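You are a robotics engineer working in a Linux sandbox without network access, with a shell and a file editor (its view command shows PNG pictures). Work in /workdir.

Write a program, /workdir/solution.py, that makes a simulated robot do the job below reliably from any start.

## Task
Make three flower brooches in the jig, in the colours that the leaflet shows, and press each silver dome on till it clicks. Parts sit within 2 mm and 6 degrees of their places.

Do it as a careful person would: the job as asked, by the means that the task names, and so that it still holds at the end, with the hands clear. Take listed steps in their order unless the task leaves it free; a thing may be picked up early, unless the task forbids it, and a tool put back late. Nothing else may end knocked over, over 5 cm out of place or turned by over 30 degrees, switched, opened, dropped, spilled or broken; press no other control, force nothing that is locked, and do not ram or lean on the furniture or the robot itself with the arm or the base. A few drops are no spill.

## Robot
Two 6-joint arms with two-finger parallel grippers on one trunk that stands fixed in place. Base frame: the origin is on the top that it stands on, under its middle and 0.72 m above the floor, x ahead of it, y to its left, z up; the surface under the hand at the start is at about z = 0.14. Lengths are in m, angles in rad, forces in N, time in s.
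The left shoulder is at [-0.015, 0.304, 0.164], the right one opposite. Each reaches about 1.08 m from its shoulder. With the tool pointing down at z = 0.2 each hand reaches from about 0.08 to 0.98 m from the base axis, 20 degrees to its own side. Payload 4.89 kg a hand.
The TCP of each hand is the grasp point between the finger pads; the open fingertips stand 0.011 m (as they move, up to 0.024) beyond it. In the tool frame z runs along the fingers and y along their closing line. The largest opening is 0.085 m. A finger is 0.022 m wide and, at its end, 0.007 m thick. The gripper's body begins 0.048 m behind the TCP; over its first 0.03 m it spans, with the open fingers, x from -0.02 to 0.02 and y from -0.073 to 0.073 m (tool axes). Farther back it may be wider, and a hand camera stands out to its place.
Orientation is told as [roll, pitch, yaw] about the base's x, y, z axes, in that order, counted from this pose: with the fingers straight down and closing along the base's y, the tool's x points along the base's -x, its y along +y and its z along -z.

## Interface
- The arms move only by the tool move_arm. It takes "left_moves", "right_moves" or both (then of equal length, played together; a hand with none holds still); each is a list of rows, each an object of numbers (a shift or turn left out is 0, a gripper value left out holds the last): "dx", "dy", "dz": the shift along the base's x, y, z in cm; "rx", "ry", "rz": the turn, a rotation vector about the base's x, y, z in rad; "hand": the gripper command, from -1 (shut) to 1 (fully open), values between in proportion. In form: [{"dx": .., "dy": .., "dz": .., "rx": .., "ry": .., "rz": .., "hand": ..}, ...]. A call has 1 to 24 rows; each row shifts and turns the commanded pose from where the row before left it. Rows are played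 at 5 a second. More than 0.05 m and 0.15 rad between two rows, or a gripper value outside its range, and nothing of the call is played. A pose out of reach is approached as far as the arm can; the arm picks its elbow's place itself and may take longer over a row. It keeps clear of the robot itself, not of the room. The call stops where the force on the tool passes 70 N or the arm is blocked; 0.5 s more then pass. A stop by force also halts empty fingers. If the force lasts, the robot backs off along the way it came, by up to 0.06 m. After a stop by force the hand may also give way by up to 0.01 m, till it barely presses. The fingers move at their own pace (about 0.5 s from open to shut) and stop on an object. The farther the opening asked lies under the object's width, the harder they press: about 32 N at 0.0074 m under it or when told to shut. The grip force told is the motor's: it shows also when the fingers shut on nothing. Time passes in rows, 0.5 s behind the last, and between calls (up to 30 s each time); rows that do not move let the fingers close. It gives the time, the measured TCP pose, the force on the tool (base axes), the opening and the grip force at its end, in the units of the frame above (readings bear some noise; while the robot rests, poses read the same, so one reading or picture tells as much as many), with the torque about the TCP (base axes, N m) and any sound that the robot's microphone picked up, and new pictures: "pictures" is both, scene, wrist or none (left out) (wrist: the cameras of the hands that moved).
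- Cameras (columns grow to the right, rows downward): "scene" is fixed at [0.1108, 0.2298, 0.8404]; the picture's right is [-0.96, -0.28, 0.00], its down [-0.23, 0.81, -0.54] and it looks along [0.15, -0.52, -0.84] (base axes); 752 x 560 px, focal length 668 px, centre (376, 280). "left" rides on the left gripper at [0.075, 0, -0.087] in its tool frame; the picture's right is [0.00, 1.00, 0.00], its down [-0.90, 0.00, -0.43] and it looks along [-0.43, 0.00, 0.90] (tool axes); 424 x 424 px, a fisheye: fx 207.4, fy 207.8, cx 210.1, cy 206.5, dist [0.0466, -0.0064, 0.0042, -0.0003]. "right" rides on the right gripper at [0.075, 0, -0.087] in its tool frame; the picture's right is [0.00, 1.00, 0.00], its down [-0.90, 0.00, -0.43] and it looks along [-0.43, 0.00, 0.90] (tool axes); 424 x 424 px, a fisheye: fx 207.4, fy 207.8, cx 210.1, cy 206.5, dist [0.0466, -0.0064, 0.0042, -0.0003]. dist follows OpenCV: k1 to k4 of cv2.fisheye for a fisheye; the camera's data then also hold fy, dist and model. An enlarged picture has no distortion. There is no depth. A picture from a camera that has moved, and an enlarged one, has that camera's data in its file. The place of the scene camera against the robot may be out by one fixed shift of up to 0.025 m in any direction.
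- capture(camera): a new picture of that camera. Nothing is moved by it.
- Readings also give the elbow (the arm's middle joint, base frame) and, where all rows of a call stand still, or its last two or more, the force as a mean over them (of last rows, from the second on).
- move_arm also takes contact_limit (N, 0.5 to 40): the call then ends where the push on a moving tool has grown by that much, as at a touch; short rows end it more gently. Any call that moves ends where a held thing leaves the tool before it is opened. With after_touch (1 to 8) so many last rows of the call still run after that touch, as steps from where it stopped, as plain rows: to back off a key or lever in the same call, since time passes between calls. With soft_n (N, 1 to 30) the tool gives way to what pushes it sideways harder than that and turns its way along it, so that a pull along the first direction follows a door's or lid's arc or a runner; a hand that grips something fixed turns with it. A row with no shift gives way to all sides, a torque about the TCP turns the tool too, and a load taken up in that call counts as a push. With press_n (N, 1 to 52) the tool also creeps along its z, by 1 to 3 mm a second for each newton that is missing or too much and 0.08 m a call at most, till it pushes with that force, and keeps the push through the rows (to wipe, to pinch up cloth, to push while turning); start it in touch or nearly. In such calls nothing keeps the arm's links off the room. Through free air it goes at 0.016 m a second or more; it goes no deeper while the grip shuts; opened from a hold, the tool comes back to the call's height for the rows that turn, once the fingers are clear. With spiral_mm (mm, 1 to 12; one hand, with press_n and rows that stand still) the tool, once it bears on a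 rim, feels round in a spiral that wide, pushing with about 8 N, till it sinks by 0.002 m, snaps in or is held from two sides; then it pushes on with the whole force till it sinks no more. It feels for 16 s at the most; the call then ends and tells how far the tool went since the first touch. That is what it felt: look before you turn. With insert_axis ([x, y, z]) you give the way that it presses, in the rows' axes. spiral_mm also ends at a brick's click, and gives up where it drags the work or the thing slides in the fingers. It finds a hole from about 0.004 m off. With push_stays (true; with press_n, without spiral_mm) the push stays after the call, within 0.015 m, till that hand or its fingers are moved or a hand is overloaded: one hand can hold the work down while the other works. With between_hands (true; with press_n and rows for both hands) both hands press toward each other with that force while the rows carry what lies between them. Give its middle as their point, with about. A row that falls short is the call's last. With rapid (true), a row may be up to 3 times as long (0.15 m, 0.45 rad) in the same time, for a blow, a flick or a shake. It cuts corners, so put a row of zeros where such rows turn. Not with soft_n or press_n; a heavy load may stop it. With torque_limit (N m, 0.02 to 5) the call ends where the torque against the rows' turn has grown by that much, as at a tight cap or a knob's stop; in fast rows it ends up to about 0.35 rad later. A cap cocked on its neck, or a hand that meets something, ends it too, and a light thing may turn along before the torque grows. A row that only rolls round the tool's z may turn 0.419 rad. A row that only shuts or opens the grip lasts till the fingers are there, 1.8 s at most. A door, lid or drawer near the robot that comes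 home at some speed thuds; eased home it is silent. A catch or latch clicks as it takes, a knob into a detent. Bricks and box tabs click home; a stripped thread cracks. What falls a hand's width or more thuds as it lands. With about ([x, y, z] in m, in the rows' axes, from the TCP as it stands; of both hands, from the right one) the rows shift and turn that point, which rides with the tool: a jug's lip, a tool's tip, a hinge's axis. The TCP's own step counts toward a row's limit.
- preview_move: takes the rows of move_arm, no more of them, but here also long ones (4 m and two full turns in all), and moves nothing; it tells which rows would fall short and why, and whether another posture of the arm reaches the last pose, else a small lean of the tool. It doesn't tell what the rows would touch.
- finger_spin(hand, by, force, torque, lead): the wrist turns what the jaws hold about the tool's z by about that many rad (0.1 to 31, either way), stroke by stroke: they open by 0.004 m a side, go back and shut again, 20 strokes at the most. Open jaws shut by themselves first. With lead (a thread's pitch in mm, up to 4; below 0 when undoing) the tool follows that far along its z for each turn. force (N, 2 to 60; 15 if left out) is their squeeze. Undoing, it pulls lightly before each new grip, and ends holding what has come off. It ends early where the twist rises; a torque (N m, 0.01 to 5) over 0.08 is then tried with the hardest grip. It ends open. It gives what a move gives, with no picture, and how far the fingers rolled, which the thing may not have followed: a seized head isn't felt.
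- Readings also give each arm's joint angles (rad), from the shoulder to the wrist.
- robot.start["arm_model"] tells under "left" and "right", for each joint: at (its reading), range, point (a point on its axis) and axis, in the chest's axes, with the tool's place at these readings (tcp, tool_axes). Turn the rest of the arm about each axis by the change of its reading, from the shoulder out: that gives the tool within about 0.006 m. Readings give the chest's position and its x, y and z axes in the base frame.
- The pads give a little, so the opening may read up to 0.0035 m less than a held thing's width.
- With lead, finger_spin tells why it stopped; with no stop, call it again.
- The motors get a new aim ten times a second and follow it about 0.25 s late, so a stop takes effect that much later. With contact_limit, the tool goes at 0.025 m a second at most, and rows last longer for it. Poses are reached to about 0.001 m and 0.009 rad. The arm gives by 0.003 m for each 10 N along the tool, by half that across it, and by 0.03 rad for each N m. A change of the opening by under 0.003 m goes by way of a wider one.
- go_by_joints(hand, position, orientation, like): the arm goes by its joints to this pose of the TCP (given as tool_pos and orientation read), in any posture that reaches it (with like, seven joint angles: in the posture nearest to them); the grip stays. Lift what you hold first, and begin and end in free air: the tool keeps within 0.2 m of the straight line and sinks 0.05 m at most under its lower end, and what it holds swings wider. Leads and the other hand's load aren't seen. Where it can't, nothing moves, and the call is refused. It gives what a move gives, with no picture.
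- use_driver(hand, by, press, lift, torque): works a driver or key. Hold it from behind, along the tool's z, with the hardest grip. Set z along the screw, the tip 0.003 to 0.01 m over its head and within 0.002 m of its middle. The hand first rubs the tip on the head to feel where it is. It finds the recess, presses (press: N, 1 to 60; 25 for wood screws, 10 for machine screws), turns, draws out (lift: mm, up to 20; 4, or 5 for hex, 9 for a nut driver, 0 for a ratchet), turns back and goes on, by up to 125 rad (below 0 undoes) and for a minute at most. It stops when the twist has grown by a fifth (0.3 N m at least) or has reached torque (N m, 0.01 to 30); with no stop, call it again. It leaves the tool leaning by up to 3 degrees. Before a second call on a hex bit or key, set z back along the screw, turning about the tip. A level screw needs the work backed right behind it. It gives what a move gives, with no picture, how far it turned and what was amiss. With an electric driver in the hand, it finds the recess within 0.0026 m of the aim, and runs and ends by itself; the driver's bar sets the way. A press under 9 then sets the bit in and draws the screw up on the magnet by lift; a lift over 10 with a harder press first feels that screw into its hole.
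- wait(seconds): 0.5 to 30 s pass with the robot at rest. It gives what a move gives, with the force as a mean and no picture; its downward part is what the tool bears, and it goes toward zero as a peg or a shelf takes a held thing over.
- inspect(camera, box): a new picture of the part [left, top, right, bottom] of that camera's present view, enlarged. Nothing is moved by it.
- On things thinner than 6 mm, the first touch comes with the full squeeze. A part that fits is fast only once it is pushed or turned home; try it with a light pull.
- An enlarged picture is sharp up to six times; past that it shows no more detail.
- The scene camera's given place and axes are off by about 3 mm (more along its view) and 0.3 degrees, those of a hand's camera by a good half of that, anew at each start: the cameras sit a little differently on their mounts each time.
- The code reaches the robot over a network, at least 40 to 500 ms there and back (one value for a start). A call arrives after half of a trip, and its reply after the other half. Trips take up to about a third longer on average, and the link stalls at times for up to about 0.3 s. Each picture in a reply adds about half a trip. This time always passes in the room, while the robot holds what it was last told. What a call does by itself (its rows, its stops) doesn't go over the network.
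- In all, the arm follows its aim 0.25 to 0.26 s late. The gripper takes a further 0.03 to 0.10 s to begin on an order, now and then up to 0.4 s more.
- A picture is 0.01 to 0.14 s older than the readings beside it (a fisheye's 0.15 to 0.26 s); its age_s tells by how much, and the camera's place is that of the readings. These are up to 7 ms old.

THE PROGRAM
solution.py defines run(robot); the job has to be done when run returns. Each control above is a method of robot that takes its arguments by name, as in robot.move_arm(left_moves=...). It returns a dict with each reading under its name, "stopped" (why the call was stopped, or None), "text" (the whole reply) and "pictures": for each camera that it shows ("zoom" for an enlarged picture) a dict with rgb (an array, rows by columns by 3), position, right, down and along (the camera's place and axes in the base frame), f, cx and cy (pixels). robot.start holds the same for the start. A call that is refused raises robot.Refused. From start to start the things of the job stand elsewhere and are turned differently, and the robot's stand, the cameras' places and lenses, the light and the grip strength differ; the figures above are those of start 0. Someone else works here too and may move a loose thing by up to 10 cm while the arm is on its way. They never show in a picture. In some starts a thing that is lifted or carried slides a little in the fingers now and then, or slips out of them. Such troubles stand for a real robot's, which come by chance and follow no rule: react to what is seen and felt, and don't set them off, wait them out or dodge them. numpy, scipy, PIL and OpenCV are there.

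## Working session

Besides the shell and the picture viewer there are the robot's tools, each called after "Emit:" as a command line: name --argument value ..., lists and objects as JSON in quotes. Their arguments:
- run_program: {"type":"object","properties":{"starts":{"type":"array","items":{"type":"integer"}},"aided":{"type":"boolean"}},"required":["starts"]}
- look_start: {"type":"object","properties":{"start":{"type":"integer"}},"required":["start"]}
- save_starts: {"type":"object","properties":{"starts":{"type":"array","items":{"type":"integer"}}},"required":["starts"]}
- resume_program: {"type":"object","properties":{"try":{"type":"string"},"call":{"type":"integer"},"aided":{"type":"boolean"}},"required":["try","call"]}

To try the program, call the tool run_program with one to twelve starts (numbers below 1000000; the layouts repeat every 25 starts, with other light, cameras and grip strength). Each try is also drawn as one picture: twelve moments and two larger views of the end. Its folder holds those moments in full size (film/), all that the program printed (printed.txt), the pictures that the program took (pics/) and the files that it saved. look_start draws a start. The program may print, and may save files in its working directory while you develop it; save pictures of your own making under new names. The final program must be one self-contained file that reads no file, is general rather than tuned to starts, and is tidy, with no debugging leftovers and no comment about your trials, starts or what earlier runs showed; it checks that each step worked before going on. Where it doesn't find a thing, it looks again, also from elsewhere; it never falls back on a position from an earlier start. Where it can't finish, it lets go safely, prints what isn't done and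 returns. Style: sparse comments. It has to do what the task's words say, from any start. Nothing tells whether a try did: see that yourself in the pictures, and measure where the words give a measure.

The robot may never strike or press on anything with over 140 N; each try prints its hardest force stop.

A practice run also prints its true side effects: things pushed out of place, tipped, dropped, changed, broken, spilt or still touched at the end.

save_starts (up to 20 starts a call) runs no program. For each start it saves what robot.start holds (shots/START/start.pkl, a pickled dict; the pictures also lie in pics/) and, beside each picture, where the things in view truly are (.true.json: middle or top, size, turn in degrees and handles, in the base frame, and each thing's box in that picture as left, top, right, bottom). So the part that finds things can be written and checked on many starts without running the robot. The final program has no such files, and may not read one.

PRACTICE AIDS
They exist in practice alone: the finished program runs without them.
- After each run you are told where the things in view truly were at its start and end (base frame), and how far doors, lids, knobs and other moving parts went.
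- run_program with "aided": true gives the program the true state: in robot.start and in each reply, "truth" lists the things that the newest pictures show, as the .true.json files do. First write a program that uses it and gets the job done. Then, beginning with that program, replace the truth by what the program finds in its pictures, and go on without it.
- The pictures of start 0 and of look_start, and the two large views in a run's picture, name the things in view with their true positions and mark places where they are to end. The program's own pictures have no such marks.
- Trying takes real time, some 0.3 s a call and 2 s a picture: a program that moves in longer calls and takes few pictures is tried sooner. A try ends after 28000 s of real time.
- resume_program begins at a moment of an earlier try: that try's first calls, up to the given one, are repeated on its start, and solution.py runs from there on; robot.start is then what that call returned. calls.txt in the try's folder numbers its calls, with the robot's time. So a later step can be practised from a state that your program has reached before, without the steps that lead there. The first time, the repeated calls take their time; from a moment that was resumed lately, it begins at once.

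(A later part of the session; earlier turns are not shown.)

View /workdir/v/e48.png

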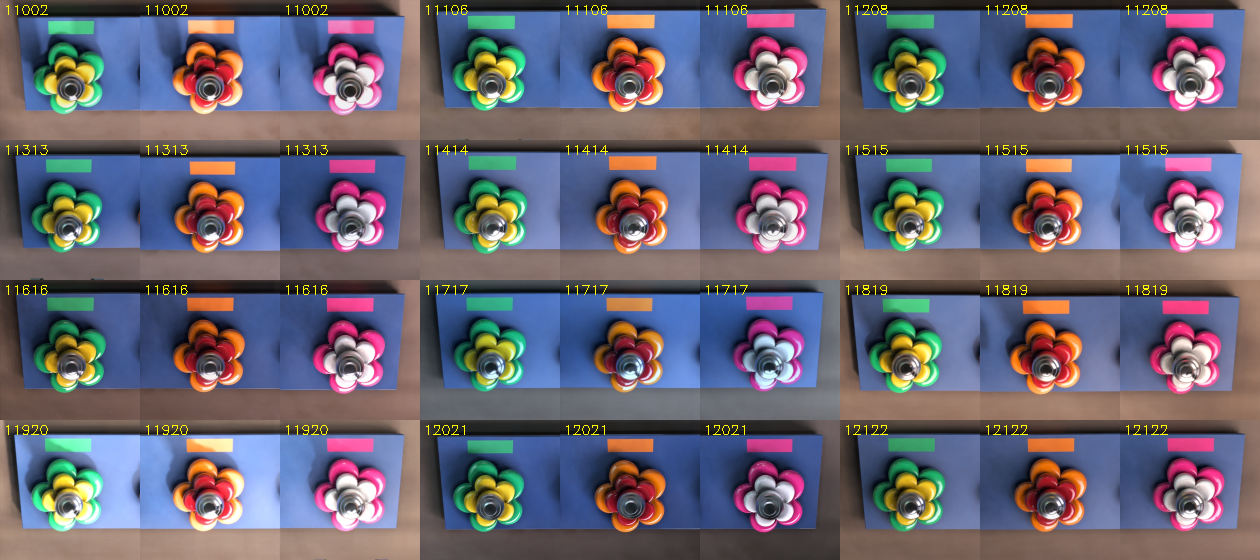

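View /workdir/v/r1.png

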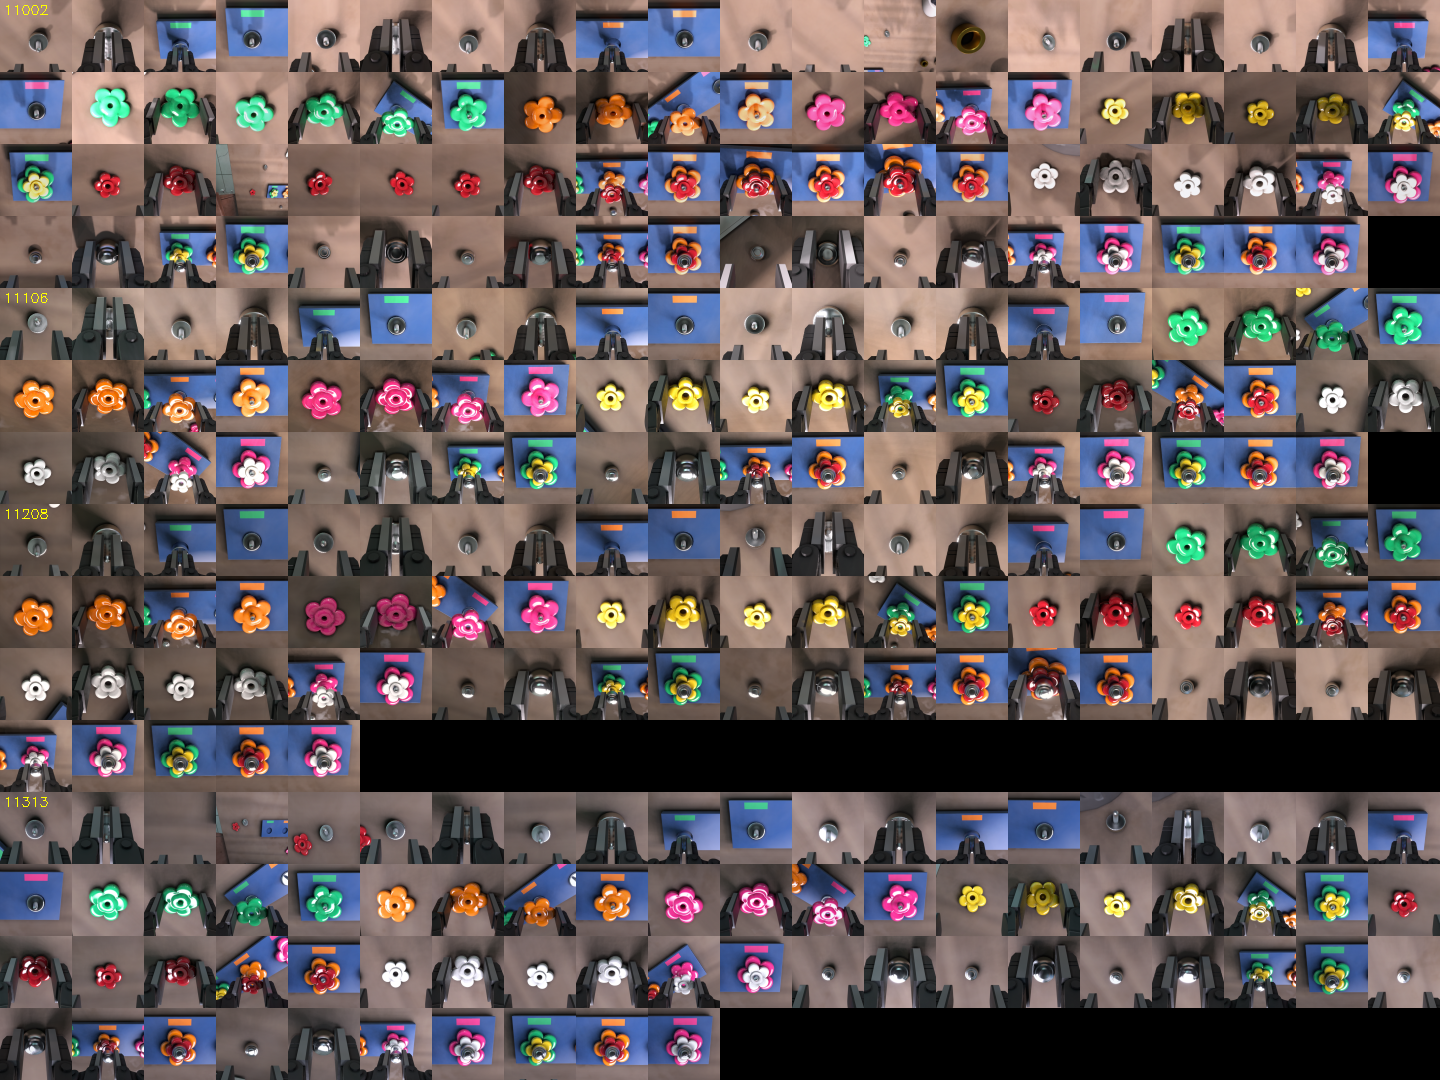

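View /workdir/v/r2.png

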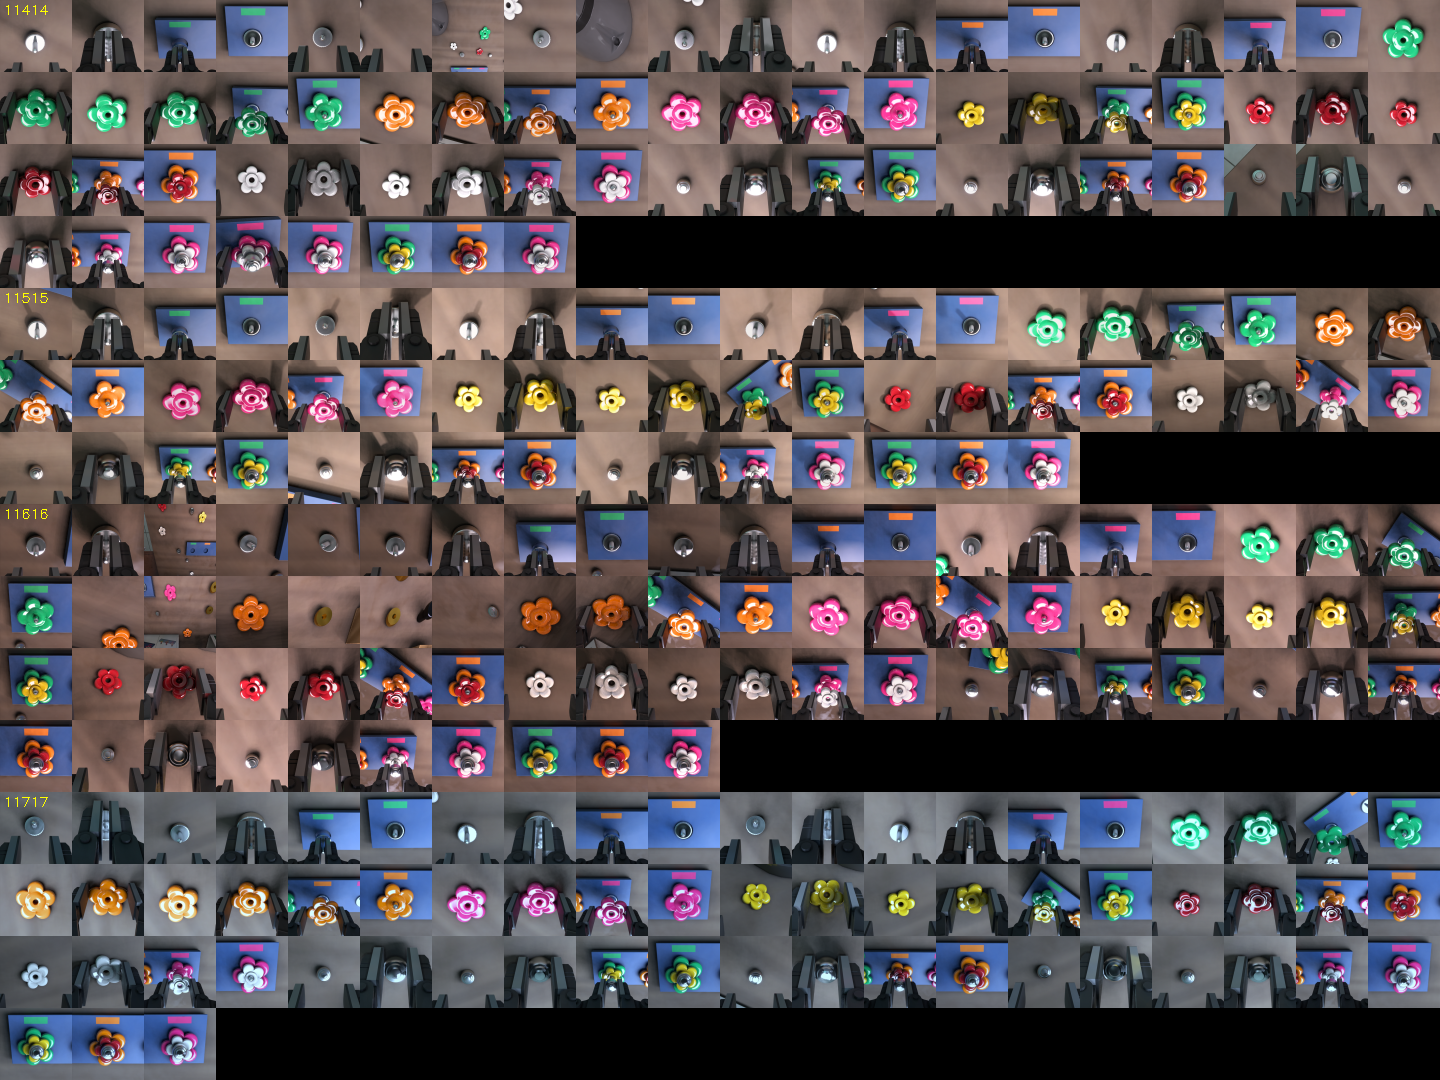

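View /workdir/v/r3.png

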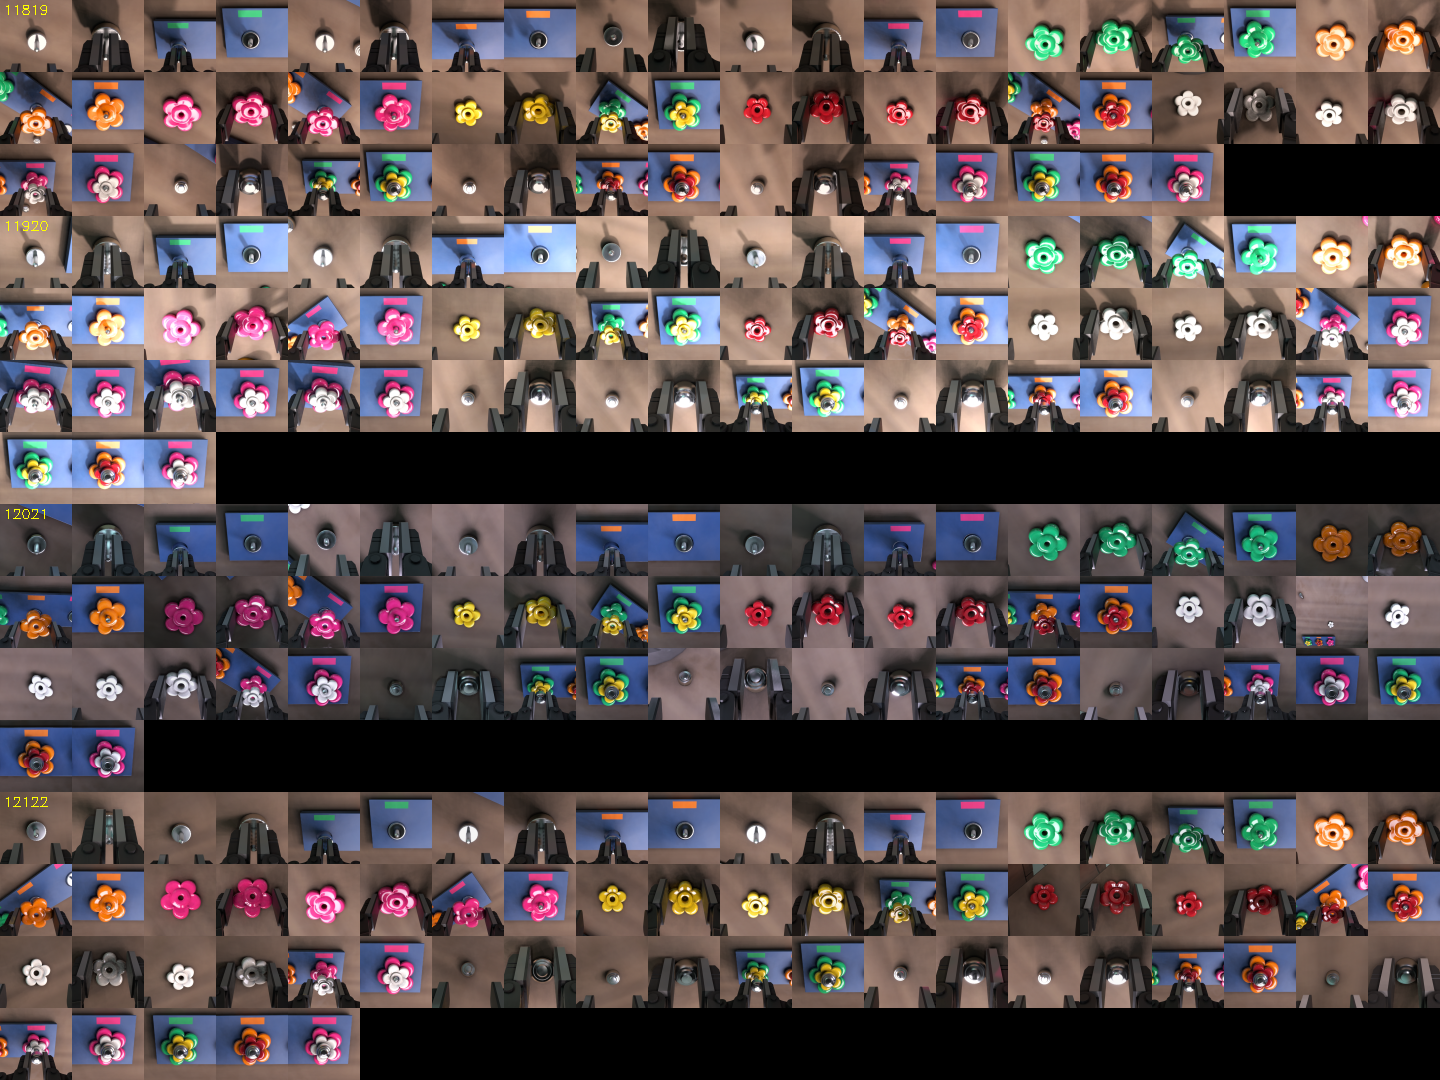

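```bash
cd /workdir && md5sum solution.py runs/047_start9200/solution.py runs/048_start12122/solution.py && grep -nE "open\(|imwrite|imread|pickle|truth|print\(" solution.py; python -m py_compile solution.py && echo compiles
```

```text
ac8f005b0078125432cd72c5e7e6ec30  solution.py
ac8f005b0078125432cd72c5e7e6ec30  runs/047_start9200/solution.py
ac8f005b0078125432cd72c5e7e6ec30  runs/048_start12122/solution.py
1198:                    print(f'Brooch {index + 1} is not done: {reason}.')
1219:        print(f'The brooches are not done: {reason}.')
compiles
```

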